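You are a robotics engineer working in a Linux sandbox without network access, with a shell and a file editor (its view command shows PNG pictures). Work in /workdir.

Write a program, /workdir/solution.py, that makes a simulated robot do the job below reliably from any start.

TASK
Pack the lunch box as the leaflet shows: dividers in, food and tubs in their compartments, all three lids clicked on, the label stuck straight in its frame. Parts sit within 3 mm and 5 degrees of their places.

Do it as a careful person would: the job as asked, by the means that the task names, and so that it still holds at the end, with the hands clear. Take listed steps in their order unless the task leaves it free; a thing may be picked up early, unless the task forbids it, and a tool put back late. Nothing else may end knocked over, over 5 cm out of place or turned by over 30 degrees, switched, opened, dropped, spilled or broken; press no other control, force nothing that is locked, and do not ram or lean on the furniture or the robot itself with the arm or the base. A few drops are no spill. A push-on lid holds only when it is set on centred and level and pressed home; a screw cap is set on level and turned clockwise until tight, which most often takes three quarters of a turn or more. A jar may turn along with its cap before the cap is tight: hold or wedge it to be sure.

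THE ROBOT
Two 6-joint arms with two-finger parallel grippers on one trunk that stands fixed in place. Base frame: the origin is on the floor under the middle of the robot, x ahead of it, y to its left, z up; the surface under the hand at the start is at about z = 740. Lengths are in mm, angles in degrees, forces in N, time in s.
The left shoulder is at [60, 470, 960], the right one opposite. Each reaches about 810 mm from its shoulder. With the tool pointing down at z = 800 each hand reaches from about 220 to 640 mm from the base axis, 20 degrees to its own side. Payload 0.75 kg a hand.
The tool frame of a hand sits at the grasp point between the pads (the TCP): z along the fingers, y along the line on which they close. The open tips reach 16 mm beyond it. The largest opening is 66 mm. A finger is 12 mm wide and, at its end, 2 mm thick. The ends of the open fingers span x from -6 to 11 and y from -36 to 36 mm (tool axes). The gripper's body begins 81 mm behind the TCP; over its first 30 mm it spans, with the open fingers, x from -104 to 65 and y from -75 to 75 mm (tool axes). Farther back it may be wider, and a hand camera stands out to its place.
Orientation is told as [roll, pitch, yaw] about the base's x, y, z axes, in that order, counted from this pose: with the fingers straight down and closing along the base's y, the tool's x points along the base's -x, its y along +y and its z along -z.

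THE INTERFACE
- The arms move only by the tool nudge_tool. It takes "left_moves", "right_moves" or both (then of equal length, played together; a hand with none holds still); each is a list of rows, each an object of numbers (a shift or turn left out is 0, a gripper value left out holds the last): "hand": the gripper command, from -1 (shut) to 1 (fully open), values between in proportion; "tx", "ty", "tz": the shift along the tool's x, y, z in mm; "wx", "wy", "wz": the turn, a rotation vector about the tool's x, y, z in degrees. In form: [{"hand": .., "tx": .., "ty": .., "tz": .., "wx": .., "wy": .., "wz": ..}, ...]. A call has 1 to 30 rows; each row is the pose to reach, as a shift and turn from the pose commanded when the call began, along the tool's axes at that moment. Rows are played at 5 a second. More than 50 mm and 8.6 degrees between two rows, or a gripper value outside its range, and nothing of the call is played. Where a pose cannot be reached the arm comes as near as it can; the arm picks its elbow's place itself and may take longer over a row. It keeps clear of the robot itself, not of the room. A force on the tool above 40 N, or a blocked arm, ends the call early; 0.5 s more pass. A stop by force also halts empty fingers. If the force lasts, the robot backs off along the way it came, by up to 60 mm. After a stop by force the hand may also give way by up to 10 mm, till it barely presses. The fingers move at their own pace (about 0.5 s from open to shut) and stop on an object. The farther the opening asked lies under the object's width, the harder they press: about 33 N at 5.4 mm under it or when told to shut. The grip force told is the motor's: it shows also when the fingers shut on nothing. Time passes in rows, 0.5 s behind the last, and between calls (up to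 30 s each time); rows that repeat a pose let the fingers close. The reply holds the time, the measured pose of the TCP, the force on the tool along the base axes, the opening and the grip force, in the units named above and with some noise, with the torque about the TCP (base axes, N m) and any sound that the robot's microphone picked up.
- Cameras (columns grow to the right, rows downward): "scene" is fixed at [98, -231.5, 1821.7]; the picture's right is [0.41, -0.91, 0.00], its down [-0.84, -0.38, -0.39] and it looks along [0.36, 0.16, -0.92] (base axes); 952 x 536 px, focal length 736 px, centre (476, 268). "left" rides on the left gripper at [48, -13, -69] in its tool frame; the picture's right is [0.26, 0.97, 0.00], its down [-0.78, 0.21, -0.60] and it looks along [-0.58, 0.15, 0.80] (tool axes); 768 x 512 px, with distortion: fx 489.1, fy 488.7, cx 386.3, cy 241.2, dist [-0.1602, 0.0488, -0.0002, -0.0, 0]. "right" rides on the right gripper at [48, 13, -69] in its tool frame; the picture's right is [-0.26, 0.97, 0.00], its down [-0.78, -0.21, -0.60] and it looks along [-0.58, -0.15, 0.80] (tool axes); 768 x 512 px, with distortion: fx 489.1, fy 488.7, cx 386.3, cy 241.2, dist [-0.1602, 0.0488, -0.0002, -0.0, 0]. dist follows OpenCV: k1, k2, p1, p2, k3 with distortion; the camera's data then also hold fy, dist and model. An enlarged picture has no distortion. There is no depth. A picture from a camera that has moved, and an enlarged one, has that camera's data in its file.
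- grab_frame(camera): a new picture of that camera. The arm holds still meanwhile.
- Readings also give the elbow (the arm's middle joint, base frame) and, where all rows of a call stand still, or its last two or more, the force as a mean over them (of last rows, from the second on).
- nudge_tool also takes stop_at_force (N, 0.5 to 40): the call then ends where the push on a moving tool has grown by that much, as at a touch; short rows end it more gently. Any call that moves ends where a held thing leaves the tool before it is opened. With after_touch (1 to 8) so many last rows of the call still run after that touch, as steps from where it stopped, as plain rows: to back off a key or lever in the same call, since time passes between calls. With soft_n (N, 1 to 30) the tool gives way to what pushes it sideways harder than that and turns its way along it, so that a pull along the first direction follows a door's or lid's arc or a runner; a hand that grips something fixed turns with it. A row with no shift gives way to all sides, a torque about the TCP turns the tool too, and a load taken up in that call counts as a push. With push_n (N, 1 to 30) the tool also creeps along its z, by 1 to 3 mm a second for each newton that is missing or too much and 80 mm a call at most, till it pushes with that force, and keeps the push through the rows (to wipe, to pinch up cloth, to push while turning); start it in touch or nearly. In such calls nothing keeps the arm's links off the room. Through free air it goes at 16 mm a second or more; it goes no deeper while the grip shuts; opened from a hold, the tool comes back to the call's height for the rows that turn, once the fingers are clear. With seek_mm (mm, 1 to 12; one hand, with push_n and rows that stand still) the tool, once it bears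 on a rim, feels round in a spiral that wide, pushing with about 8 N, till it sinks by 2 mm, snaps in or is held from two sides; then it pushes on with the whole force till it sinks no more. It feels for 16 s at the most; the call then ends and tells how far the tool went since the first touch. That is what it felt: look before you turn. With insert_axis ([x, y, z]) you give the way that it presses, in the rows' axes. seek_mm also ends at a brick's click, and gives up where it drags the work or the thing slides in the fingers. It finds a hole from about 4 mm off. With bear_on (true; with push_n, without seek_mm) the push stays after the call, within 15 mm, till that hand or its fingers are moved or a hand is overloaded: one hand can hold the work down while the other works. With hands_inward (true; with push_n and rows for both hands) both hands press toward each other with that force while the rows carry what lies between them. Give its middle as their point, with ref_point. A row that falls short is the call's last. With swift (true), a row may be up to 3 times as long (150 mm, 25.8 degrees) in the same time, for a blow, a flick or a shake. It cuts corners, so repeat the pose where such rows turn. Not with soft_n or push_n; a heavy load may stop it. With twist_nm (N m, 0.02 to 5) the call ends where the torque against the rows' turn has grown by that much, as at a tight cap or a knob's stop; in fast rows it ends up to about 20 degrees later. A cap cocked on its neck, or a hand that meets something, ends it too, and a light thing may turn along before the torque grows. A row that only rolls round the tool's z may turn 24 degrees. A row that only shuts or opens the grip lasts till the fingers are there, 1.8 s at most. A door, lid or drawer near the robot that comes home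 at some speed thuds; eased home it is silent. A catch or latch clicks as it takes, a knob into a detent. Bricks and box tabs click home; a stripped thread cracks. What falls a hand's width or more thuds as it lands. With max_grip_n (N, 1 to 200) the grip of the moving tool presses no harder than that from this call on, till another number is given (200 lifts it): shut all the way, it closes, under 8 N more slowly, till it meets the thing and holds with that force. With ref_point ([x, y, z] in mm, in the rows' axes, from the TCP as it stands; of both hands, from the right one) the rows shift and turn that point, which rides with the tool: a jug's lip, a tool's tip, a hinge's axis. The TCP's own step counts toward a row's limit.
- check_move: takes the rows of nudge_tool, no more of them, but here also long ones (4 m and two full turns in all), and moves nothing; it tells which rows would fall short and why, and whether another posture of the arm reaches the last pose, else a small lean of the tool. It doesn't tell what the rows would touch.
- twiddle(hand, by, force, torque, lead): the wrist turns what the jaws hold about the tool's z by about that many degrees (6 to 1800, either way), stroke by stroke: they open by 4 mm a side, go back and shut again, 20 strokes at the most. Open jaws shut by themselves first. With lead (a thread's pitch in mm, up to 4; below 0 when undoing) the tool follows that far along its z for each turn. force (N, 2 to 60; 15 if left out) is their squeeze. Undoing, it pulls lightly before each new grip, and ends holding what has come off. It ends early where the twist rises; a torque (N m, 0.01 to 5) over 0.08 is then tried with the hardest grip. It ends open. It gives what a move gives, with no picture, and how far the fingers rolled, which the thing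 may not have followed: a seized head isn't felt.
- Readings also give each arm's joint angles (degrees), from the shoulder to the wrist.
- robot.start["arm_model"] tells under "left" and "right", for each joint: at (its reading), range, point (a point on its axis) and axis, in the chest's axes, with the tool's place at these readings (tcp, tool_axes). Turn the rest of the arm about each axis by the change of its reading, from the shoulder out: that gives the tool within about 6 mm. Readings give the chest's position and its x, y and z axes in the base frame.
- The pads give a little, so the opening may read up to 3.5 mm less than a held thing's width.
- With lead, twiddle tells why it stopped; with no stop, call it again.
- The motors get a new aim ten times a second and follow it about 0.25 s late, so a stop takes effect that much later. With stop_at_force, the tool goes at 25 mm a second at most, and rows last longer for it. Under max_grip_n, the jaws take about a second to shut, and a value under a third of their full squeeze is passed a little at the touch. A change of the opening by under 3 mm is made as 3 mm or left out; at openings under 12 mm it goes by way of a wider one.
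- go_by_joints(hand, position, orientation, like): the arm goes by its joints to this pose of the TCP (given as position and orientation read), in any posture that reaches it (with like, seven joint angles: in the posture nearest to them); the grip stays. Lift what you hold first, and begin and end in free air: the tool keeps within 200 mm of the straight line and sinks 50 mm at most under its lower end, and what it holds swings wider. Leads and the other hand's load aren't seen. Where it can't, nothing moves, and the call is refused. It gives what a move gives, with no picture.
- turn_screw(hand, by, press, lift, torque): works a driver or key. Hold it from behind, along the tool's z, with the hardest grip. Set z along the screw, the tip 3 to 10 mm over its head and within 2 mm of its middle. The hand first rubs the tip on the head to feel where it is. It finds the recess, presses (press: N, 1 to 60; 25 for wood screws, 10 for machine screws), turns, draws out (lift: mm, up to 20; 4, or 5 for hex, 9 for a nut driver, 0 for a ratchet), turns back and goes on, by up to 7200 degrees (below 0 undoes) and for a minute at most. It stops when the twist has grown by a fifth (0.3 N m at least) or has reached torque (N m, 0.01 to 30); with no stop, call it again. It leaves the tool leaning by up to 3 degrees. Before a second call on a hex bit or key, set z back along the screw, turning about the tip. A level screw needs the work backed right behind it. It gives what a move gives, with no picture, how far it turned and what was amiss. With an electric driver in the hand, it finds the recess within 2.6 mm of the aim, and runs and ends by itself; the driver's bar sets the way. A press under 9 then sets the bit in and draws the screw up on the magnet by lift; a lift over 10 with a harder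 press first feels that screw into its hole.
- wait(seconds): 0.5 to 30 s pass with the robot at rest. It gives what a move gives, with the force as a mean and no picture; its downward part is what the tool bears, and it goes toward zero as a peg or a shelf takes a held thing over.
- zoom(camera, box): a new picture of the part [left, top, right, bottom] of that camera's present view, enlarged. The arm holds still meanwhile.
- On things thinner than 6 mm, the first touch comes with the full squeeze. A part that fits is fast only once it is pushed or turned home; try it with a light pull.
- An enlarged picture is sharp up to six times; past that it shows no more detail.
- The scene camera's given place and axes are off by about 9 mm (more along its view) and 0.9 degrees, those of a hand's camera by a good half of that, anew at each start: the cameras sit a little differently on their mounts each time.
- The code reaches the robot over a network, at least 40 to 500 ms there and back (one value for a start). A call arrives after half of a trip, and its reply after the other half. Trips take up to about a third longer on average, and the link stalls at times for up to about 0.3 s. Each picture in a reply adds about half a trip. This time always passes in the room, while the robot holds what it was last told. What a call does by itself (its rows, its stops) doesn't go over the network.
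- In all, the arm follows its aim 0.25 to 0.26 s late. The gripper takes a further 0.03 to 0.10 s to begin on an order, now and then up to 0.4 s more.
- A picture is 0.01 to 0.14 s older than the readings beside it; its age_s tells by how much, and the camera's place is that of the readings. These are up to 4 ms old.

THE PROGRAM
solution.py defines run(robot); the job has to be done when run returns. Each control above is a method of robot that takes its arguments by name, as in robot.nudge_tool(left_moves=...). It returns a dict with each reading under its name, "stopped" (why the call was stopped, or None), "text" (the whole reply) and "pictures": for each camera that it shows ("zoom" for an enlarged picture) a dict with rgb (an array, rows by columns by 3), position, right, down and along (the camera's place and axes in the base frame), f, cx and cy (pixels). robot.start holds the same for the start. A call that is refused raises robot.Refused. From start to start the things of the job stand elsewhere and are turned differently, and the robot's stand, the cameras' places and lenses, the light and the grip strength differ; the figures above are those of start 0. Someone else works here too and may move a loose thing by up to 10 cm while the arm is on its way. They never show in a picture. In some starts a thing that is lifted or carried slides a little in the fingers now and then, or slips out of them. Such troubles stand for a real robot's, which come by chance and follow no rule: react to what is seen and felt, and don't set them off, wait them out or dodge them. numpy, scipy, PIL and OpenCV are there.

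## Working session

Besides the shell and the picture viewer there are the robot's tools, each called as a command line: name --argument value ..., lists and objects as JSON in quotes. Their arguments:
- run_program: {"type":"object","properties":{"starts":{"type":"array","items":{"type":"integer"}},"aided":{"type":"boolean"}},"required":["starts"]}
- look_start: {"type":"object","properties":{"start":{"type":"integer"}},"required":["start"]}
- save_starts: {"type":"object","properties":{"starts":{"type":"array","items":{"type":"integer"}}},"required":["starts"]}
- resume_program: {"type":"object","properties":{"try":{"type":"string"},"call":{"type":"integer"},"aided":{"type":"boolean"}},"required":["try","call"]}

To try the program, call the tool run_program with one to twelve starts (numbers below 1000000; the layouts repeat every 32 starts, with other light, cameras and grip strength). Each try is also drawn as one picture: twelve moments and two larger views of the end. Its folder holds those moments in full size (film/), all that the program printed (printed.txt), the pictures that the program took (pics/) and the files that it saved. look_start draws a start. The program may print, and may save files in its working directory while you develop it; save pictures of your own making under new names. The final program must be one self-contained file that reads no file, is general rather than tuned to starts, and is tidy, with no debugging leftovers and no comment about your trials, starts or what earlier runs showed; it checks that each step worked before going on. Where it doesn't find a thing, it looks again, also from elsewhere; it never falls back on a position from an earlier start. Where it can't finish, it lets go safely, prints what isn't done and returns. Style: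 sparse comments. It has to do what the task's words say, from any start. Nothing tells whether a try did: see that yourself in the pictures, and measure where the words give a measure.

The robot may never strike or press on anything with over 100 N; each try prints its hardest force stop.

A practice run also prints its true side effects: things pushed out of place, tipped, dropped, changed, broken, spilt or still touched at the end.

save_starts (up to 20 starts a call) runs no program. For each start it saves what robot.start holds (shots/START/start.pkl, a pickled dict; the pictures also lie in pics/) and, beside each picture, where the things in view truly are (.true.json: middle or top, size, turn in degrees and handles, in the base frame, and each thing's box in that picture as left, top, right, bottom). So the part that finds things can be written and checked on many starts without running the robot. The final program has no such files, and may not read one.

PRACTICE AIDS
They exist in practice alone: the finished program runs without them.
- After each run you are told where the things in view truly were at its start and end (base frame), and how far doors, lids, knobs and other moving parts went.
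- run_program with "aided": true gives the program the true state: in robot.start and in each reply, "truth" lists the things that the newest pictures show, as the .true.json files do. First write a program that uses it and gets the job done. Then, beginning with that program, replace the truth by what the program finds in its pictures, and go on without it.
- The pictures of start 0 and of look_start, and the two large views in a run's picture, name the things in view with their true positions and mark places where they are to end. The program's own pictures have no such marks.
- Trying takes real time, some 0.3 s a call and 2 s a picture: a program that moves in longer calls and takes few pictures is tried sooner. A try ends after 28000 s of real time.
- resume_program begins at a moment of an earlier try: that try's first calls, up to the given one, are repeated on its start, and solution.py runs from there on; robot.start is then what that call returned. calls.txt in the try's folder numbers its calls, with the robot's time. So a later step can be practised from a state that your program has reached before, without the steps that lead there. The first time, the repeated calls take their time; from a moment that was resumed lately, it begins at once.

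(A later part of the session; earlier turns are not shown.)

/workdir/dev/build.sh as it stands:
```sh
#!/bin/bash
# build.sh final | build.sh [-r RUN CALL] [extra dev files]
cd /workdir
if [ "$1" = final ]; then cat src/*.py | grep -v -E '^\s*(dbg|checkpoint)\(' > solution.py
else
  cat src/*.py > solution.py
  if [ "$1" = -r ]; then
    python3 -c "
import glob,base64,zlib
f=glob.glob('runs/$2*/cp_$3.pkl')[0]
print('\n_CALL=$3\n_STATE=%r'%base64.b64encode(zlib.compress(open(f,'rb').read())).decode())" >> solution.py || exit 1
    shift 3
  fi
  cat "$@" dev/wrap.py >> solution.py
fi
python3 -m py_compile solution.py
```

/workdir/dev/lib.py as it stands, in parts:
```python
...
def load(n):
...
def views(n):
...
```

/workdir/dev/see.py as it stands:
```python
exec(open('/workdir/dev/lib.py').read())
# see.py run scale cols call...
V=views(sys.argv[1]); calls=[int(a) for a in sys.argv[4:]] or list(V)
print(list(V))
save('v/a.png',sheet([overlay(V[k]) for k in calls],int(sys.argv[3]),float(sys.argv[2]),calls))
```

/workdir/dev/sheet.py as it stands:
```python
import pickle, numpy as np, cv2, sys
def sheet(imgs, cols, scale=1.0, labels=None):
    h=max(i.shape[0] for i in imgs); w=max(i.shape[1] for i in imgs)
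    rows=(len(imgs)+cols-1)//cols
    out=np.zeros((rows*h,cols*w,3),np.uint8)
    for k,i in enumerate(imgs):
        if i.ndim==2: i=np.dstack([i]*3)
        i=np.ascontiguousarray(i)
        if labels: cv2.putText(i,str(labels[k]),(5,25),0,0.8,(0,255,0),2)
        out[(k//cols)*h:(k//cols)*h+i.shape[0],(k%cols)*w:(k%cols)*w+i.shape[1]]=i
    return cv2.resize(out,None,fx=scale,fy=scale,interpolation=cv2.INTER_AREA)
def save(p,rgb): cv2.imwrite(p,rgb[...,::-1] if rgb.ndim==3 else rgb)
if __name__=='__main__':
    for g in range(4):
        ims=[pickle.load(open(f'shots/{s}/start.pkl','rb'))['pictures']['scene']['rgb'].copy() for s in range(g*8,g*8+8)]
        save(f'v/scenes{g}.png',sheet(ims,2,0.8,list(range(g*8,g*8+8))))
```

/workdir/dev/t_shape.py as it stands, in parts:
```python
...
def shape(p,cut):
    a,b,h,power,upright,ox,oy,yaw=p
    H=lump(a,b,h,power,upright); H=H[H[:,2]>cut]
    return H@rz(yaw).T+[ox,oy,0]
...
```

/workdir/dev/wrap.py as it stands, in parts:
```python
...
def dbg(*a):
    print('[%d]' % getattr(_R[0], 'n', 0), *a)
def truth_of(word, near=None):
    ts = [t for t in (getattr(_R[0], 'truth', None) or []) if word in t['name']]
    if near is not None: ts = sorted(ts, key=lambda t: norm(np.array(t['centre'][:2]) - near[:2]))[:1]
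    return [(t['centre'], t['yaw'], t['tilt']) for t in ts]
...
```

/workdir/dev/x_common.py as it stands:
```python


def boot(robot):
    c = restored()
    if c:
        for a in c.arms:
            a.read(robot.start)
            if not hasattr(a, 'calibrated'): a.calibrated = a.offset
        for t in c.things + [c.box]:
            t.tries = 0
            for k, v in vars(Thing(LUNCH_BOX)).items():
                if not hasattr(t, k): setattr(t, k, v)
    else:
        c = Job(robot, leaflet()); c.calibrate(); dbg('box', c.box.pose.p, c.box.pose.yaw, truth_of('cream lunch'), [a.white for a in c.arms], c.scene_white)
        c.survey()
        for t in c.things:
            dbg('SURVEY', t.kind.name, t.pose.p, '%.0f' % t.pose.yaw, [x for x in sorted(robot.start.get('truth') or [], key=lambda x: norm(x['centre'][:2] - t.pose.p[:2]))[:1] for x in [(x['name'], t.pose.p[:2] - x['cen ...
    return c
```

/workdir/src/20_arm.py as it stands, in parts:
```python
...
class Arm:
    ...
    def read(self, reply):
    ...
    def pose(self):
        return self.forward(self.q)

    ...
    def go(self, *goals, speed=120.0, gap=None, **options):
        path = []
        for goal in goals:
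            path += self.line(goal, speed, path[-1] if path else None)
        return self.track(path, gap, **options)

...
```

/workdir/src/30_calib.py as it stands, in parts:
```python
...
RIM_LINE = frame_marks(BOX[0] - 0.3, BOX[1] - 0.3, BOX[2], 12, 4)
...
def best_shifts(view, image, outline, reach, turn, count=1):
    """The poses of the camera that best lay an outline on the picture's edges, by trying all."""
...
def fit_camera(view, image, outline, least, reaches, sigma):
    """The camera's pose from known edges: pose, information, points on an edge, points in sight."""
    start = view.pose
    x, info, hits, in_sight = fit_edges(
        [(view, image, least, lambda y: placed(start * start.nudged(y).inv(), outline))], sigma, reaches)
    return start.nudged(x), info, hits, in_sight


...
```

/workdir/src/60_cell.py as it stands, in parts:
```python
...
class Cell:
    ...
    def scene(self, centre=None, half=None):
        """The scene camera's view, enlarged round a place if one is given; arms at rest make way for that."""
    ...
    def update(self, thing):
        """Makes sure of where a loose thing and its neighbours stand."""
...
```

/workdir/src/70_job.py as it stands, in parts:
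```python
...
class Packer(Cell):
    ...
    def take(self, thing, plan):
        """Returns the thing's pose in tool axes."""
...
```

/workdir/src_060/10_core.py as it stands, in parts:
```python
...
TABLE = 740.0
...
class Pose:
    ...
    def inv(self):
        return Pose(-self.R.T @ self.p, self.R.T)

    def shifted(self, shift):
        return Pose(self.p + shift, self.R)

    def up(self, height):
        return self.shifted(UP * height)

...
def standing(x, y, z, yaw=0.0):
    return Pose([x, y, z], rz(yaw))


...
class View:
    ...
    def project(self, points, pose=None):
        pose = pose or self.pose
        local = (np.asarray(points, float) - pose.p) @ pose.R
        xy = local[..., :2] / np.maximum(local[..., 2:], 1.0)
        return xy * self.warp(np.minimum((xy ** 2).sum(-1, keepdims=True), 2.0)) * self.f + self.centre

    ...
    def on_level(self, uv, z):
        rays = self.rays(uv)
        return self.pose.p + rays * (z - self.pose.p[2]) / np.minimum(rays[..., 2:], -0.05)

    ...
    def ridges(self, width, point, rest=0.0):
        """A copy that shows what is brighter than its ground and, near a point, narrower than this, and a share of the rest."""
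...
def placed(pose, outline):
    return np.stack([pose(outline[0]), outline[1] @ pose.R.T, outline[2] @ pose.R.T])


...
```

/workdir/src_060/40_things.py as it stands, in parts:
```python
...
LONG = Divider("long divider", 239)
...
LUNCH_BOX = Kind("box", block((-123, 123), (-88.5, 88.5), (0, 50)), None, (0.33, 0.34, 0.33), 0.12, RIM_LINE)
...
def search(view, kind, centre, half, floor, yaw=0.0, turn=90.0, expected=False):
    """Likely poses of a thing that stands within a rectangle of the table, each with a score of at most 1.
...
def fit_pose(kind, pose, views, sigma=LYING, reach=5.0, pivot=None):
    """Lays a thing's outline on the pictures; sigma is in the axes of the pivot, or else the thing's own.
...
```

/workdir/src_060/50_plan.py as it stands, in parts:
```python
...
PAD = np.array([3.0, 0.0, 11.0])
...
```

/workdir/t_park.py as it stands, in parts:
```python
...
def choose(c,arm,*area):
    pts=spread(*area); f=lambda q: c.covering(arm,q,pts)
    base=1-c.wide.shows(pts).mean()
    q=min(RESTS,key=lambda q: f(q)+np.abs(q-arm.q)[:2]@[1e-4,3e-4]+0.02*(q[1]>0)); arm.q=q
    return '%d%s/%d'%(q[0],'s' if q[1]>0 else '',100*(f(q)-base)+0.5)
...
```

```bash
cd /workdir && cat runs/070_start203/dev.txt | cut -c1-220;  python3 dev/see.py 070_start203 0.6 3
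```

```text
[74] before [ 664.91 -213.75  775.95] [ 8.5  3.8 -0.6] 16.9 [([663.0, -173.0, 766.0], -86.0, 0)] [([594.0, -179.0, 766.0], -86.0, 0), ([629.0, -176.0, 766.0], -86.0, 0)]
[76] shut [ 663.54 -214.03  776.15] [-1.3 -1.   2. ] 3.4 [([662.0, -173.0, 768.0], -84.0, 9)] [([593.0, -180.0, 766.0], -84.0, 6), ([629.0, -176.0, 767.0], -84.0, 1)]
[78] back [ 658.55 -215.33  784.08] [14.6  4.1  0.3] 2.3 [([659.0, -175.0, 776.0], -85.0, 15)] [([590.0, -180.0, 767.0], -85.0, 12), ([625.0, -177.0, 772.0], -85.0, 9)]
[80] row 1 [ 656.64 -216.35  787.42] [ 4.1  1.1 -4.1] 2.1 [([659.0, -175.0, 782.0], -86.0, 18)] [([596.0, -180.0, 766.0], -86.0, 8), ([631.0, -177.0, 766.0], -86.0, 8)]
[82] row 2 [ 657.29 -215.72  799.92] [ 5.1  1.2 -3.3] 2.1 [([658.0, -175.0, 792.0], -86.0, 18)] [([596.0, -180.0, 766.0], -86.0, 8), ([631.0, -177.0, 766.0], -86.0, 8)]
[84] row 3 [ 656.76 -215.52  816.8 ] [ 1.3  0.8 -4.1] 3.1 [([658.0, -179.0, 761.0], -88.0, 90)] [([596.0, -180.0, 766.0], -86.0, 8), ([631.0, -177.0, 766.0], -86.0, 8)]
   <call 85 t=224.4> stopped in row 1 (right hand): the held thing left the tool; the commanded pose is now the measured one []
[86] row 4 [ 657.81 -215.2   821.12] [8.4 3.1 0.2] 0.0 [([658.0, -179.0, 761.0], -88.0, 90)] [([596.0, -180.0, 766.0], -86.0, 8), ([631.0, -177.0, 766.0], -86.0, 8)]
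[88] row 5 [ 653.34 -216.9   819.65] [ 4.1  1.3 -3.4] 0.0 [([658.0, -179.0, 761.0], -88.0, 90)] [([596.0, -180.0, 766.0], -86.0, 8), ([631.0, -177.0, 766.0], -86.0, 8)]
[90] row 7 [ 653.65 -216.42  829.15] [ 0.5 -0.9 -4.2] 0.0 [([658.0, -179.0, 761.0], -88.0, 90)] [([596.0, -180.0, 766.0], -86.0, 8), ([631.0, -177.0, 766.0], -86.0, 8)]
real 22 s, cpu 2 s, sim 227.4
[74, 76, 78, 80, 82, 84, 86, 88, 90]
```

```bash
cd /workdir && python3 - <<'E'
import glob,re,collections
cnt=collections.Counter()
for f in sorted(glob.glob('runs/0[4-6]*/dev.txt')):
    last=None; L=open(f).read().split('\n')
    for i,l in enumerate(L):
        m=re.match(r'\[(\d+)\] (long divider|short divider) (right|left) (\w+) cost (\S+) lean (\d+)',l)
        if m: last=m.groups(); cnt[m.group(2),int(m.group(6))>17]+=1; seen=False
        m=re.search(r'pivoted (\S+) fit',l)
        if m and last and not seen:
            seen=True
            if abs(float(m.group(1)))>4: print(f[5:-8],last,m.group(1),l[-40:])
print(cnt)
E
grep -h -B3 -A3 "held thing left" runs/040_start26/dev.txt runs/045_start0/dev.txt | grep -v "sight\|traced" | cut -c1-150
```

```text
041_start11 ('85', 'short divider', 'right', 'boxed', '19.8', '16') 21.0 0.25 [([410.0, -185.0, 825.0], 14.0, 1)]
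041_start11 ('122', 'short divider', 'right', 'boxed', '9.1', '20') -7.0 0.31 [([433.0, -256.0, 824.0], 13.0, 1)]
041_start26 ('65', 'long divider', 'right', 'boxed', '18.5', '21') -4.1 31 [([408.0, -241.0, 825.0], -107.0, 4)]
042_start17 ('147', 'short divider', 'right', 'boxed', '5.8', '10') -11.4  0.31 [([381.0, -84.0, 821.0], -1.0, 1)]
042_start26 ('115', 'short divider', 'right', 'boxed', '14.7', '20') 5.6 .32 [([399.0, -270.0, 825.0], -17.0, 1)]
043_start12 ('91', 'short divider', 'right', 'boxed', '2.0', '0') -8.2 14 [([343.0, -174.0, 826.0], -179.0, 1)]
043_start12 ('115', 'short divider', 'right', 'boxed', '1.8', '0') -5.7 22 [([348.0, -254.0, 826.0], -178.0, 1)]
043_start23 ('93', 'short divider', 'right', 'boxed', '2.4', '0') -4.1 .06 [([316.0, -52.0, 823.0], -170.0, 1)]
045_start18 ('95', 'short divider', 'right', 'boxed', '14.9', '13') 6.5 09 [([457.0, -149.0, 825.0], -179.0, 1)]
045_start21 ('95', 'short divider', 'right', 'boxed', '2.1', '0') 10.2 26 [([276.0, -271.0, 814.0], -75.0, 10)]
045_start21 ('128', 'short divider', 'right', 'boxed', '1.1', '0') 10.7 29 [([357.0, -238.0, 817.0], -75.0, 10)]
046_start13 ('160', 'short divider', 'right', 'boxed', '2.0', '0') 8.8 14 [([288.0, -158.0, 838.0], 170.0, 10)]
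047_start24 ('118', 'short divider', 'right', 'boxed', '3.2', '0') 4.5 )] [ 3.26  0.35  1.16  0.22 -0.   -1.02]
055_start67 ('103', 'short divider', 'right', 'boxed', '2.8', '0') -13.9 )] [-0.    0.47 -1.02 -0.05 -0.    0.03]
Counter({('short divider', False): 185, ('long divider', False): 78, ('long divider', True): 50, ('short divider', True): 45})
[80]    spot [ 0.15 -0.01 -0.1 ]
[82]       lower [ 1.54 -1.4  -1.38  0.17 -0.04 -0.32] [-11.7  -3.5   1.9]
[87]    grip [ 3.21  2.54  9.66  0.26 -0.61  0.09] width 2.2 force 33.5
   <call 88 t=212.3> stopped in row 5 (right hand): the held thing left the tool; the commanded pose is now the measured one []
[88]    mishap the right hand was stopped on its way
[88]    mishap the right hand was stopped on its way
--
[69]    spot [0.48 0.11 0.02]
[73]       lower [ 1.34  0.09  0.61  0.3  -0.2  -0.  ] [-6.4 -2.7  2.2]
[75]    grip [ 3.46  1.25  6.97  0.42 -0.68  0.12] width 3.6 force 32.8
   <call 76 t=207.8> stopped in row 12 (right hand): the held thing left the tool; the commanded pose is now the measured one []
[76]       way [17.15 -0.48  6.69  0.43 -2.03  1.03]
[76]    mishap the right hand was stopped on its way
[76]    mishap the right hand was stopped on its way
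```

View /workdir/v/a.png

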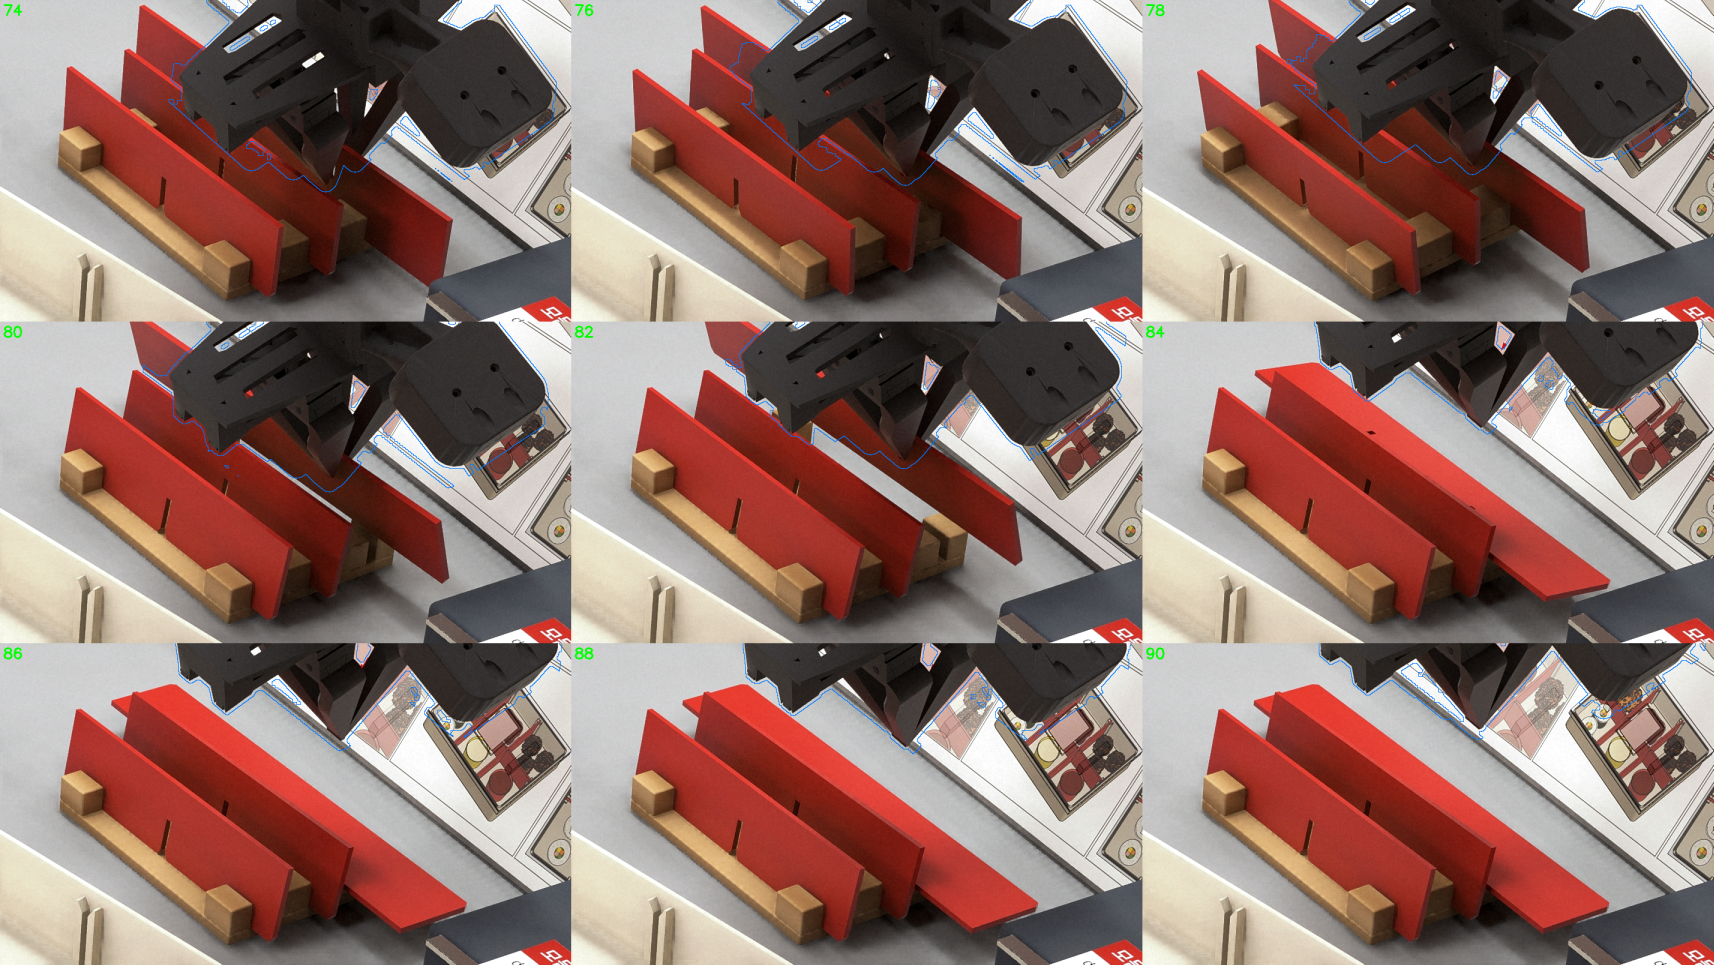

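```bash
cd /workdir && cat > dev/x_rel.py <<'E'


def run(robot):
    c = boot(robot); LONG.hold = 22
    t = c.things[0]; c.update(t)
    plan = c.choose(t, False, c.free_room)[0]
    dbg(plan.cost, plan.taking.p, 180 - plan.taking.tilt)
    held = c.take(t, plan); arm = plan.arm
    for k in range(5):
        arm.go(arm.pose.up(12), speed=60)
        c.scene(np.array([650,-190]),75); dbg(k, arm.pose(PAD), arm.force, arm.width, truth_of('long'))
E
dev/build.sh -r 069_start203 73 dev/x_common.py dev/x_rel.py
```

```text
(no output)
```

resume_program --try "runs/069_start203" --call 73 --aided true

```text
start 203: the program ran to its end; ended at 216 s after 12 calls; force stops 0; side effects: lb long is still touched; picture: runs/071_start203/film.png
truly, at the start (base frame, mm): cream lunch box middle [419.0, -227.0, 765.0], turned 104.0 degrees; long divider middle [663.0, -173.0, 766.0], turned -86.0 degrees; short divider middle [594.0, -179.0, 766.0], turned -86.0 degrees; short divider middle [628.0, -176.0, 766.0], turned -86.0 degrees; small croquette middle [399.0, 226.0, 759.0], turned -89.0 degrees; glazed rib middle [401.0, 126.0, 758.0], turned -89.0 degrees; rice roll slice middle [402.0, 31.0, 755.0], turned -89.0 degrees; rice roll slice middle [326.0, 30.0, 755.0], turned -89.0 degrees; chicken bite middle [322.0, 229.0, 758.0], turned -89.0 degrees; chicken bite middle [322.0, 162.0, 758.0], turned -89.0 degrees; chicken bite middle [323.0, 95.0, 758.0], turned -89.0 degrees; radish tub middle [560.0, 102.0, 755.0], turned -74.0 degrees; sauce tub middle [526.0, -31.0, 755.0], turned 1.0 degrees; lunch box label middle [609.0, -417.0, 815.0], turned -89.0 degrees; round tub lid middle [654.0, 102.0, 745.0], turned -85.0 degrees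; round tub lid middle [608.0, 235.0, 745.0], turned -36.0 degrees
truly, at the end (base frame, mm): cream lunch box middle [419.0, -227.0, 765.0], turned 104.0 degrees; long divider middle [674.0, -166.0, 766.0], turned -84.0 degrees; short divider middle [603.0, -175.0, 766.0], turned -84.0 degrees; short divider middle [637.0, -172.0, 766.0], turned -84.0 degrees; small croquette middle [399.0, 226.0, 759.0], turned -89.0 degrees; glazed rib middle [401.0, 126.0, 758.0], turned -89.0 degrees; rice roll slice middle [402.0, 31.0, 755.0], turned -89.0 degrees; rice roll slice middle [326.0, 30.0, 755.0], turned -89.0 degrees; chicken bite middle [322.0, 229.0, 758.0], turned -89.0 degrees; chicken bite middle [322.0, 162.0, 758.0], turned -89.0 degrees; chicken bite middle [323.0, 95.0, 758.0], turned -89.0 degrees; radish tub middle [560.0, 102.0, 755.0], turned -74.0 degrees; sauce tub middle [526.0, -31.0, 755.0], turned 1.0 degrees; lunch box label middle [609.0, -417.0, 815.0], turned -89.0 degrees; round tub lid middle [654.0, 102.0, 745.0], turned -85.0 degrees; round tub lid middle [608.0, 235.0, 745.0], turned -36.0 degrees
LL or thing.box else 7.5)
    ~~~~~~~~~~^^^^^^^^^^^^^^^^^^^^^^^^^^^^^^^^^^^^^^^^^^^^^^^^^^^^^^^^^^^^^^^^^^^^^^^^^^^^^^^^
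  File "solution.py", line 1822, in lower
    raise Mishap("the %s hand met something on its way down" % arm.side)
<run_path>.Mishap: the right hand met something on its way down
```

```bash
cd /workdir && grep -v "traced" runs/071_start203/dev.txt | cut -c1-220
```

```text
[74] 26.401116630897246 [44.86 -3.19 35.41] 20.51052679607338
[76]       way [ -5.86  -3.94 -21.12  -1.24   1.94   0.08]
[77]       came [ -4.07  -3.77 -13.07  -0.85   1.    -0.11]
[78]    spot [-0.91 -0.07  0.03]
[85]       lower [ 6.59  1.7  17.82  0.62 -2.05  0.14] [-10.8  -4.5  13.7]
Traceback (most recent call last):
  File "solution.py", line 2660, in run
    _R[0] = _Log(robot); _run(_R[0])
                         ~~~~^^^^^^^
  File "solution.py", line 2600, in run
    held = c.take(t, plan); arm = plan.arm
  File "solution.py", line 1793, in take
    self.lower(arm, tool, 14 if thing.box else 45, 4.5 if kind in SMALL or thing.box else 7.5)
    ~~~~~~~~~~^^^^^^^^^^^^^^^^^^^^^^^^^^^^^^^^^^^^^^^^^^^^^^^^^^^^^^^^^^^^^^^^^^^^^^^^^^^^^^^^
  File "solution.py", line 1822, in lower
    raise Mishap("the %s hand met something on its way down" % arm.side)
<run_path>.Mishap: the right hand met something on its way down
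real 17 s, cpu 2 s, sim 216.2
```

```bash
cd /workdir && cat > t_rim.py <<'E'
exec(open('/workdir/dev/lib.py').read())
def lines(eye,slope):
    sight=eye-RIM_LINE[0]; inner=np.arange(RIM_LINE.shape[1])>=RIM_LINE.shape[1]//2
    return RIM_LINE[:,~(inner&((sight*RIM_LINE[1]).sum(1)<-slope*sight[:,2]))]
for n,ks in (('069_start115',(4,)),('069_start203',(5,90)),('069_start102',(4,81,87,103)),('069_start296',(5,87,109)),('060_start103',None),('060_start105',None)):
    V=views(n); L=load(n)
    if ks is None: ks=[k for k in V if 'zoom' in V[k].name][:1]+[k for k in V if 'zoom' in V[k].name][30:33:2]
    for k in ks:
        v=V[k]; b=[t for t in v.truth if 'cream' in t['name']]
        if not b: continue
        b=b[0]; box=standing(*b['centre'][:2],TABLE,b['yaw']); out=[]
        for slope,rest in ((9,0.15),(0.4,0.15),(0.4,0.3),(0.4,0.5),(0.4,1.0)):
            close=v.ridges(5,box.p,rest); rim=placed(box,lines(box.inv()(v.pose.p),slope))
            close.pose=best_shifts(close,close.grey,rim,48,3.0)[0]
            pose,_,hits,ins=fit_camera(close,close.grey,rim,0.01,(12,6,3,2,2),[9,9,16,0.5,0.5,0.7])
            uv=close.project(box([0,0,50]),pose); 
            close.pose=pose; LUNCH_BOX.marks=lines(box.inv()(v.pose.p),slope)
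            P,fit,vis=fit_pose(LUNCH_BOX,box.shifted([1,1,0]),[close],reach=2.5)
            out.append('%d/%d %.2f %s'%(hits,ins,fit,np.round(v.on_level(uv,790)[:2]-box.p[:2],1)))
        print(n[9:],k,' | '.join(out))
E
python3 t_rim.py
```

```text
115 4 361/374 0.95 [-21.3  10.7] | 278/279 0.99 [-21.3  10.7] | 279/279 1.00 [-21.3  10.7] | 279/279 1.00 [-21.3  10.8] | 279/279 1.00 [-21.3  10.8]
203 5 299/374 0.78 [  6.1 -14.3] | 261/282 0.90 [  6.1 -14.4] | 282/282 1.00 [  6.1 -14.4] | 282/282 1.00 [  6.1 -14.4] | 282/282 1.00 [  6.1 -14.4]
203 90 307/374 0.79 [-1.7  0. ] | 270/282 0.93 [-1.6  0. ] | 282/282 1.00 [-1.7 -0. ] | 282/282 1.00 [-1.7 -0. ] | 282/282 1.00 [-1.7 -0.1]
102 4 351/374 0.93 [-7.7  6.7] | 337/337 1.00 [-7.7  6.7] | 337/337 1.00 [-7.7  6.7] | 337/337 1.00 [-7.6  6.7] | 335/337 1.00 [-7.6  6.7]
102 81 322/339 0.96 [1.4 0.1] | 300/302 1.00 [1.4 0.1] | 301/302 1.00 [1.4 0.1] | 301/302 1.00 [1.5 0. ] | 298/302 1.00 [ 1.5 -0. ]
102 87 299/311 0.96 [1.2 0.4] | 273/274 1.00 [1.2 0.5] | 273/274 1.00 [1.3 0.4] | 273/274 1.00 [1.3 0.3] | 271/274 1.00 [1.3 0.3]
102 103 374/374 0.99 [2.  0.3] | 337/337 1.00 [2.  0.5] | 337/337 1.00 [2.  0.4] | 337/337 1.00 [2.  0.3] | 332/337 1.00 [2.  0.3]
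296 5 353/374 0.93 [-7.4 30.3] | 319/319 1.00 [-7.4 30.3] | 319/319 1.00 [-7.4 30.2] | 319/319 1.00 [-7.3 30.1] | 318/319 1.00 [-7.3 30. ]
296 87 234/238 0.98 [-0.9  2.6] | 201/204 0.99 [-0.9  2.7] | 201/204 0.99 [-0.8  2.6] | 202/204 0.99 [-0.8  2.5] | 201/204 0.98 [-0.7  2.4]
296 109 364/374 0.96 [-0.5  2.3] | 318/319 1.00 [-0.5  2.4] | 318/319 1.00 [-0.4  2.2] | 318/319 1.00 [-0.4  2.1] | 319/319 1.00 [-0.3  2. ]
103 4 374/374 1.00 [10.5  8.3] | 374/374 1.00 [10.5  8.3] | 374/374 1.00 [10.5  8.3] | 361/374 1.00 [10.5  8.1] | 287/374 0.99 [10.7  7.9]
103 181 234/250 0.99 [ 3.3 -1.7] | 234/250 0.99 [ 3.3 -1.7] | 219/250 1.00 [ 3.3 -1.8] | 191/250 1.00 [ 3.4 -1.8] | 178/250 0.98 [ 3.6 -2. ]
103 194 62/63 0.98 [ 4.2 -3.1] | 62/63 0.98 [ 4.2 -3.1] | 62/63 0.98 [ 4.2 -3.2] | 56/63 1.00 [ 4.3 -3.3] | 52/65 0.84 [ 2.9 -2.2]
105 4 373/374 1.00 [-16.2  -0.6] | 373/374 1.00 [-16.2  -0.6] | 369/374 1.00 [-16.2  -0.6] | 367/374 0.99 [-16.1  -0.7] | 364/374 0.98 [-16.   -0.8]
105 206 192/193 1.00 [-5.4 -0.6] | 192/193 1.00 [-5.4 -0.6] | 191/193 0.99 [-5.4 -0.7] | 189/193 0.99 [-5.3 -0.7] | 189/193 0.98 [-5.2 -0.7]
105 234 368/374 0.99 [-5.4 -0.7] | 368/374 0.99 [-5.4 -0.7] | 368/374 0.99 [-5.4 -0.7] | 368/374 0.98 [-5.4 -0.7] | 366/374 0.98 [-5.3 -0.8]
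```

```bash
cd /workdir && ls && wc -l src/* && cat dev/build.sh && cat src/30_calib.py
```

```text
__pycache__
dev
pics
runs
shots
solution.py
src
src_038
src_042
src_043
src_045
src_050
src_054
src_060
start0
t_cam.py
t_col.py
t_exp.py
t_fb.py
t_fb2.py
t_fing.py
t_fing2.py
t_fing3.py
t_fing4.py
t_fr.py
t_fr2.py
t_fr3.py
t_l40.py
t_l79.py
t_park.py
t_rad.py
t_rad2.py
t_rad3.py
t_rim.py
t_sil.py
v
   302 src/10_core.py
   269 src/20_arm.py
   235 src/30_calib.py
   345 src/40_things.py
   192 src/50_plan.py
   379 src/60_cell.py
   492 src/70_job.py
   357 src/80_lids.py
  2571 total
#!/bin/bash
# build.sh final | build.sh [-r RUN CALL] [extra dev files]
cd /workdir
if [ "$1" = final ]; then cat src/*.py | grep -v -E '^\s*(dbg|checkpoint)\(' > solution.py
else
  cat src/*.py > solution.py
  if [ "$1" = -r ]; then
    python3 -c "
import glob,base64,zlib
f=glob.glob('runs/$2*/cp_$3.pkl')[0]
print('\n_CALL=$3\n_STATE=%r'%base64.b64encode(zlib.compress(open(f,'rb').read())).decode())" >> solution.py || exit 1
    shift 3
  fi
  cat "$@" dev/wrap.py >> solution.py
fi
python3 -m py_compile solution.py


# ---------------------------------------------------------------- calibration

BOX = np.array([123.0, 88.5, 50.0])
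# The middle and half size of the part of the table that the box stands on.
BOX_AREA = np.array([355.0, -150.0, TABLE]), np.array([170.0, 230.0])
RIM = rectangle(BOX[0], BOX[1], BOX[2], 12, 4)
RIM_LINE = frame_marks(BOX[0] - 0.3, BOX[1] - 0.3, BOX[2], 12, 4)


def finger_outline():
    """The edges of the open fingers' last 30 mm that the hand's camera sees against the room, in tool axes."""
    parts, y = [], OPENING / 2
    for s in (-1, 1):
        parts.append(segment([-2.15, s * (y + 0.27), 14], [-11.27, s * (y + 2.71), -12], [-1, 0, 0], 2))
        parts.append(segment([0, s * (y + 0.08), 16], [5, s * (y + 0.08), 16.42], [0, 0, 1], 1))
        parts.append(segment([8.88, s * (y + 2.39), 14], [14.18, s * (y + 13.9), -12], [0.3, s, 0], 2))
    return joined(parts)


def signed_distance(mask):
    mask = mask.astype(np.uint8)
    return cv2.distanceTransform(1 - mask, cv2.DIST_L2, 5) - cv2.distanceTransform(mask, cv2.DIST_L2, 5)


def dark_mask(view):
    level = cv2.blur(view.rgb.max(2), (3, 3))
    return cv2.dilate((level < 0.27 * np.percentile(level, 80)).astype(np.uint8), np.ones((5, 5))) > 0


def best_shifts(view, image, outline, reach, turn, count=1):
    """The poses of the camera that best lay an outline on the picture's edges, by trying all."""
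    smooth = cv2.GaussianBlur(image, (0, 0), 3.5)
    clear = cv2.erode((~view.hidden).astype(np.uint8), np.ones((11, 11)), borderValue=0)
    clear[[0, -1]] = clear[:, [0, -1]] = 0
    grad = [cv2.Sobel(smooth, cv2.CV_32F, 1 - k, k) * clear for k in (0, 1)]
    cap = np.percentile(np.hypot(*grad), 98.5)
    shifts = np.array(list(itertools.product(np.arange(-reach, reach + 1, 4), repeat=2)))
    found = []
    for roll, ahead in itertools.product(np.arange(-turn, turn + 0.1, 1.5), np.array([-1.5, 0, 1.5]) * turn):
        pose = view.pose * Pose([0, 0, ahead], rz(roll))
        uv = view.project(outline[0], pose)
        normal = view.edges(image, outline, 1, 0, pose)[2]
        col, row = np.moveaxis(np.clip(np.round(uv + shifts[:, None]), 0, view.size - 1).astype(int), -1, 0)
        score = np.clip(-grad[0][row, col] * normal[:, 0] - grad[1][row, col] * normal[:, 1], -cap / 2, cap).sum(1)
        du, dv = np.degrees(shifts[score.argmax()] / view.f)
        found.append((score.max(), pose * Pose(R=rot([dv, -du, 0]))))
    return [pose for _, pose in sorted(found, key=lambda entry: -entry[0])[:count]]


def fit_camera(view, image, outline, least, reaches, sigma):
    """The camera's pose from known edges: pose, information, points on an edge, points in sight."""
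    start = view.pose
    x, info, hits, in_sight = fit_edges(
        [(view, image, least, lambda y: placed(start * start.nudged(y).inv(), outline))], sigma, reaches)
    return start.nudged(x), info, hits, in_sight


def rim_outline(box, eye):
    """The rim's outer edge, less the sides that are seen from outside and so have no clear edge."""
    rim = placed(box, RIM)
    return rim[:, ((eye - rim[0]) * rim[1]).sum(1) < 0]


def softened(info, shift, turn):
    """A square root of a pose's information, given that the pose itself is only known so well."""
    floor = np.diag(np.repeat([shift, turn], 3) ** 2)
    return np.linalg.cholesky(np.linalg.inv(np.linalg.inv(info + 1e-6 * np.eye(6)) + floor)).T


def table_tint(view, box):
    """The camera's colour cast, from the grey table round the box."""
    points = box(joined(rectangle(BOX[0] + d, BOX[1] + d, 0, 0, 4) for d in (20, 35, 50, 70))[0])
    uv = view.project(points[view.shows(points)])
    colours = np.column_stack([view.sample(view.rgb[..., k], uv) for k in range(3)])
    colours = colours[(colours.max(1) > 0.45 * np.percentile(colours.max(1), 75)) & (colours.min(1) < 245)]
    tints = colours / colours.mean(1, keepdims=True)
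    tint = np.median(tints, 0)
    for _ in range(4):
        distance = np.abs(tints - tint).max(1)
        tint = np.median(tints[distance <= np.percentile(distance, 50)], 0)
    return tint * view.white / np.mean(tint * view.white)


def sight_rim(view, box, reach=0, turn=0.0):
    """Where the camera is if the box stands as given: pose and information, or None."""
    outline, start, best = rim_outline(box, view.pose.p), view.pose, (0, None)
    for guess in best_shifts(view, view.grey, outline, reach, turn, 4) if reach else [start]:
        view.pose = guess
        view.pose = fit_camera(view, view.grey, outline, 3, (12, 6), [6, 6, 6, 1.2, 1.2, 1.2])[0]
        pose, info, hits, in_sight = fit_camera(view, view.grey, outline, 3, (4, 2), [15, 15, 15, 3, 3, 3])
        if hits > max(35, 0.75 * in_sight, best[0]):
            best = (hits, (pose, info))
    view.pose = start
    return best[1]


class Calibration:
    """The arms' errors and the box's pose, from pictures of the box's rim and of the fingers."""
    # For each arm: joint offsets, shift and tilt of its base, shift and turn of its camera.
    ARM_SIGMA = [1.5, 0.4, 0.4, 3, 2, 3] + [1.5, 2, 1.2, 0.3, 0.5] + [6, 6, 6, 0.7, 0.7, 0.7]

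    def __init__(self, arms, box):
        self.arms, self.box = arms, box
        self.first_box = box
        self.x = np.zeros(37)
        self.sightings, self.mounts, self.tints = {}, {}, {}

    @staticmethod
    def parts(arm, x):
        return x[:6], Pose(arm.shoulder + x[6:9], rot([*x[9:11], 0])) * Pose(-arm.shoulder), arm.told_mount.nudged(x[11:])

    def apply(self, x):
        for arm, part in zip(self.arms, (x[:17], x[17:34])):
            arm.calibrated, arm.base, arm.mount = self.parts(arm, part)
            arm.offset = arm.calibrated
        self.box = self.first_box.nudged(np.r_[x[34:36], 0, 0, 0, x[36]])

    def errors(self, x):
        self.apply(x)
        errors = []
        for (arm, _), (q, seen, axes, weight) in self.sightings.items():
            error = seen.to(self.box.inv() * arm.forward(q) * arm.mount)
            errors.append(weight @ np.r_[axes @ error[:3], axes @ error[3:]])
        return np.array(errors + [weight @ seen.to(arm.mount) for arm, (seen, weight) in self.mounts.items()])

    def update(self):
        self.x = solve(lambda x: self.errors(x).ravel(), self.x, 2 * self.ARM_SIGMA + [20, 20, 2], scale=3.0)[0]
        self.apply(self.x)

    def see_fingers(self, arm, pictures):
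        """The fingers are what is large and stays dark in all pictures. Returns whether they are made out."""
        view, outline = View(pictures[0], arm.told_mount), finger_outline()
        level = np.max([picture["rgb"].max(2) for picture in pictures], 0).astype(np.float32)
        cut, sigma = 0.55 * np.percentile(level, 80), [6, 6, 6, 0.7, 0.7, 0.7]
        _, labels, sizes, _ = cv2.connectedComponentsWithStats(np.uint8(cv2.blur(level, (3, 3)) < cut))
        distance, fits = signed_distance((labels > 0) & (sizes[labels, cv2.CC_STAT_AREA] > 5000)), []
        for shift in itertools.product((0, -12, 12), repeat=3):
            x = np.r_[shift, 0, 0, 0]
            for scale in (10.0, 3.0):
                x = solve(lambda y: view.sample(distance, view.project(outline[0], arm.told_mount.nudged(y)), 0) / scale,
                          x, sigma, scale=1.0, rounds=8)[0]
            view.pose = arm.told_mount.nudged(x)
            fits.append(fit_camera(view, -np.minimum(level, 1.25 * cut), outline, 4, (5, 3, 2), sigma))
            if fits[-1][2] > 0.9 * outline.shape[1]:
                break
        pose, info, hits, _ = max(fits, key=lambda fit: fit[2])
        self.mounts[arm] = (pose, softened(info, 0.1, 0.07))
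        return hits > 0.7 * outline.shape[1]

    def see_box(self, arm, key, q, picture, reach, turn):
        view = View(picture, arm.forward(q) * arm.mount)
        view.hidden = dark_mask(view)
        seen = sight_rim(view, self.box, reach, turn)
        self.sightings.pop((arm, key), None)
        if seen:
            self.tints[arm, key] = table_tint(View(picture, seen[0]), self.box)
            self.sightings[arm, key] = (q, self.box.inv() * seen[0], self.box.R, softened(4 * seen[1], 0.25, 0.08))

    def fit(self, arm, shots):
        """Returns how many of the pictures agree with the result."""
        if not self.see_fingers(arm, [picture for _, picture in shots]):
            return 0
        self.update()
        for reach, turn in ((108, 7.5), (40, 3.0), (0, 0)):
            for key, (q, picture) in enumerate(shots):
                self.see_box(arm, key, q, picture, reach, turn)
            self.update()
        tints = sorted((tint for key, tint in self.tints.items() if key[0] is arm), key=lambda tint: tint[0] / tint[2])
        arm.white = tints[len(tints) // 3] if tints else arm.white
        errors = np.linalg.norm(self.errors(self.x), axis=1)
        return sum(key[0] is arm and error < 12 for key, error in zip(self.sightings, errors))

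    def stations(self, arm, count):
        """Postures that show the box and between them tell most about the arm."""
        def camera(q, x):
            offset, base, mount = self.parts(arm, x)
            return base * arm.told(q + offset) * mount

        options, target = [], self.box.p + UP * 40
        outward = bearing(target - arm.shoulder)
        for turn, pitch, roll, distance in itertools.product((-120, -80, -40, 0, 40, 80, 120), (-35, -15, 5, 25),
                                                             (-22, 0, 22), (230, 300, 380, 450)):
            R = rz(outward + turn) @ ry(pitch) @ rx(roll) @ DOWNWARD
            sight = R @ arm.told_mount.R @ unit([0, -0.2, 1])
            tool = Pose(target - distance * sight - R @ arm.told_mount.p, R)
            q = arm.joints(tool, None, 20, 12)
            if q is None or q[4] < 25 or tool.p[2] < TABLE + 150 or tool.p[0] > self.box.p[0] + 90:
                continue
            if sight[2] > -0.56 or norm(tool.p[:2] - arm.shoulder[:2]) < 200:
                continue
            eye = camera(q, np.zeros(17))
            J = np.column_stack([eye.to(camera(q, step)) / 0.01 for step in 0.01 * np.eye(17)])
            options.append((q, J * np.repeat([1, 4], 3)[:, None] * 230 / distance))
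        info, chosen = np.diag(1 / np.square(self.ARM_SIGMA)), []
        for _ in range(min(count, len(options))):
            best = max(range(len(options)), key=lambda k: np.linalg.slogdet(info + options[k][1].T @ options[k][1])[1])
            q, J = options.pop(best)
            info += J.T @ J
            chosen.append(q)
        return sorted(chosen, key=lambda q: q[5])

    def run(self, arm, count=7):
        shots = []
        for q in self.stations(arm, count):
            arm.swing(q, gap=OPENING)
            if not shots:
                arm.feel_play()
            arm.relax()
            picture = arm.picture()
            shots.append((arm.q, picture))
        return self.fit(arm, shots) >= count - 2


def find_box(view):
    """The box in a wide view: an evenly bright rectangle of its size with darker ground all round."""
    step = 3.0
    top, seen, grid = view.flat(view.grey, (430, -100), (330, 480), TABLE + BOX[2], step)
    top = np.log(top + 5)
    ground = np.median(top[seen & (top > np.percentile(top[seen], 45))])
    rough = np.abs(top - cv2.medianBlur(top, 5))
    top = np.clip(top - ground, -0.1, 0.45)
    offsets = np.stack(np.meshgrid(*[np.arange(-76, 77) * step] * 2, 0, indexing="ij"), -1)[:, :, 0]
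    best, sight = (-np.inf, None), view.pose.p - BOX_AREA[0]
    for yaw in range(-135, 45, 3):
        # Seen from the side, the box's foot lies nearer than its rim.
        beyond = np.array([(np.abs((offsets - depth * sight / sight[2]) @ rz(yaw))[..., :2] - BOX[:2]).max(-1)
                           for depth in np.linspace(0, BOX[2], 6)])
        inner, band, outer = (np.float32(m / m.sum()) for m in
                              (beyond.max(0) < -20, np.abs(beyond[0] + 4.5) < 4.5, np.abs(beyond.min(0) - 11.5) < 8.5))
        score = cv2.filter2D(top, -1, (inner + band) / 2 - outer) - 12 * cv2.filter2D(rough, -1, inner)
        if score.max() > best[0]:
            best = (score.max(), standing(*grid.reshape(-1, 3)[score.argmax(), :2], TABLE, yaw))
    return best[1] if best[0] > 0.05 else None
```

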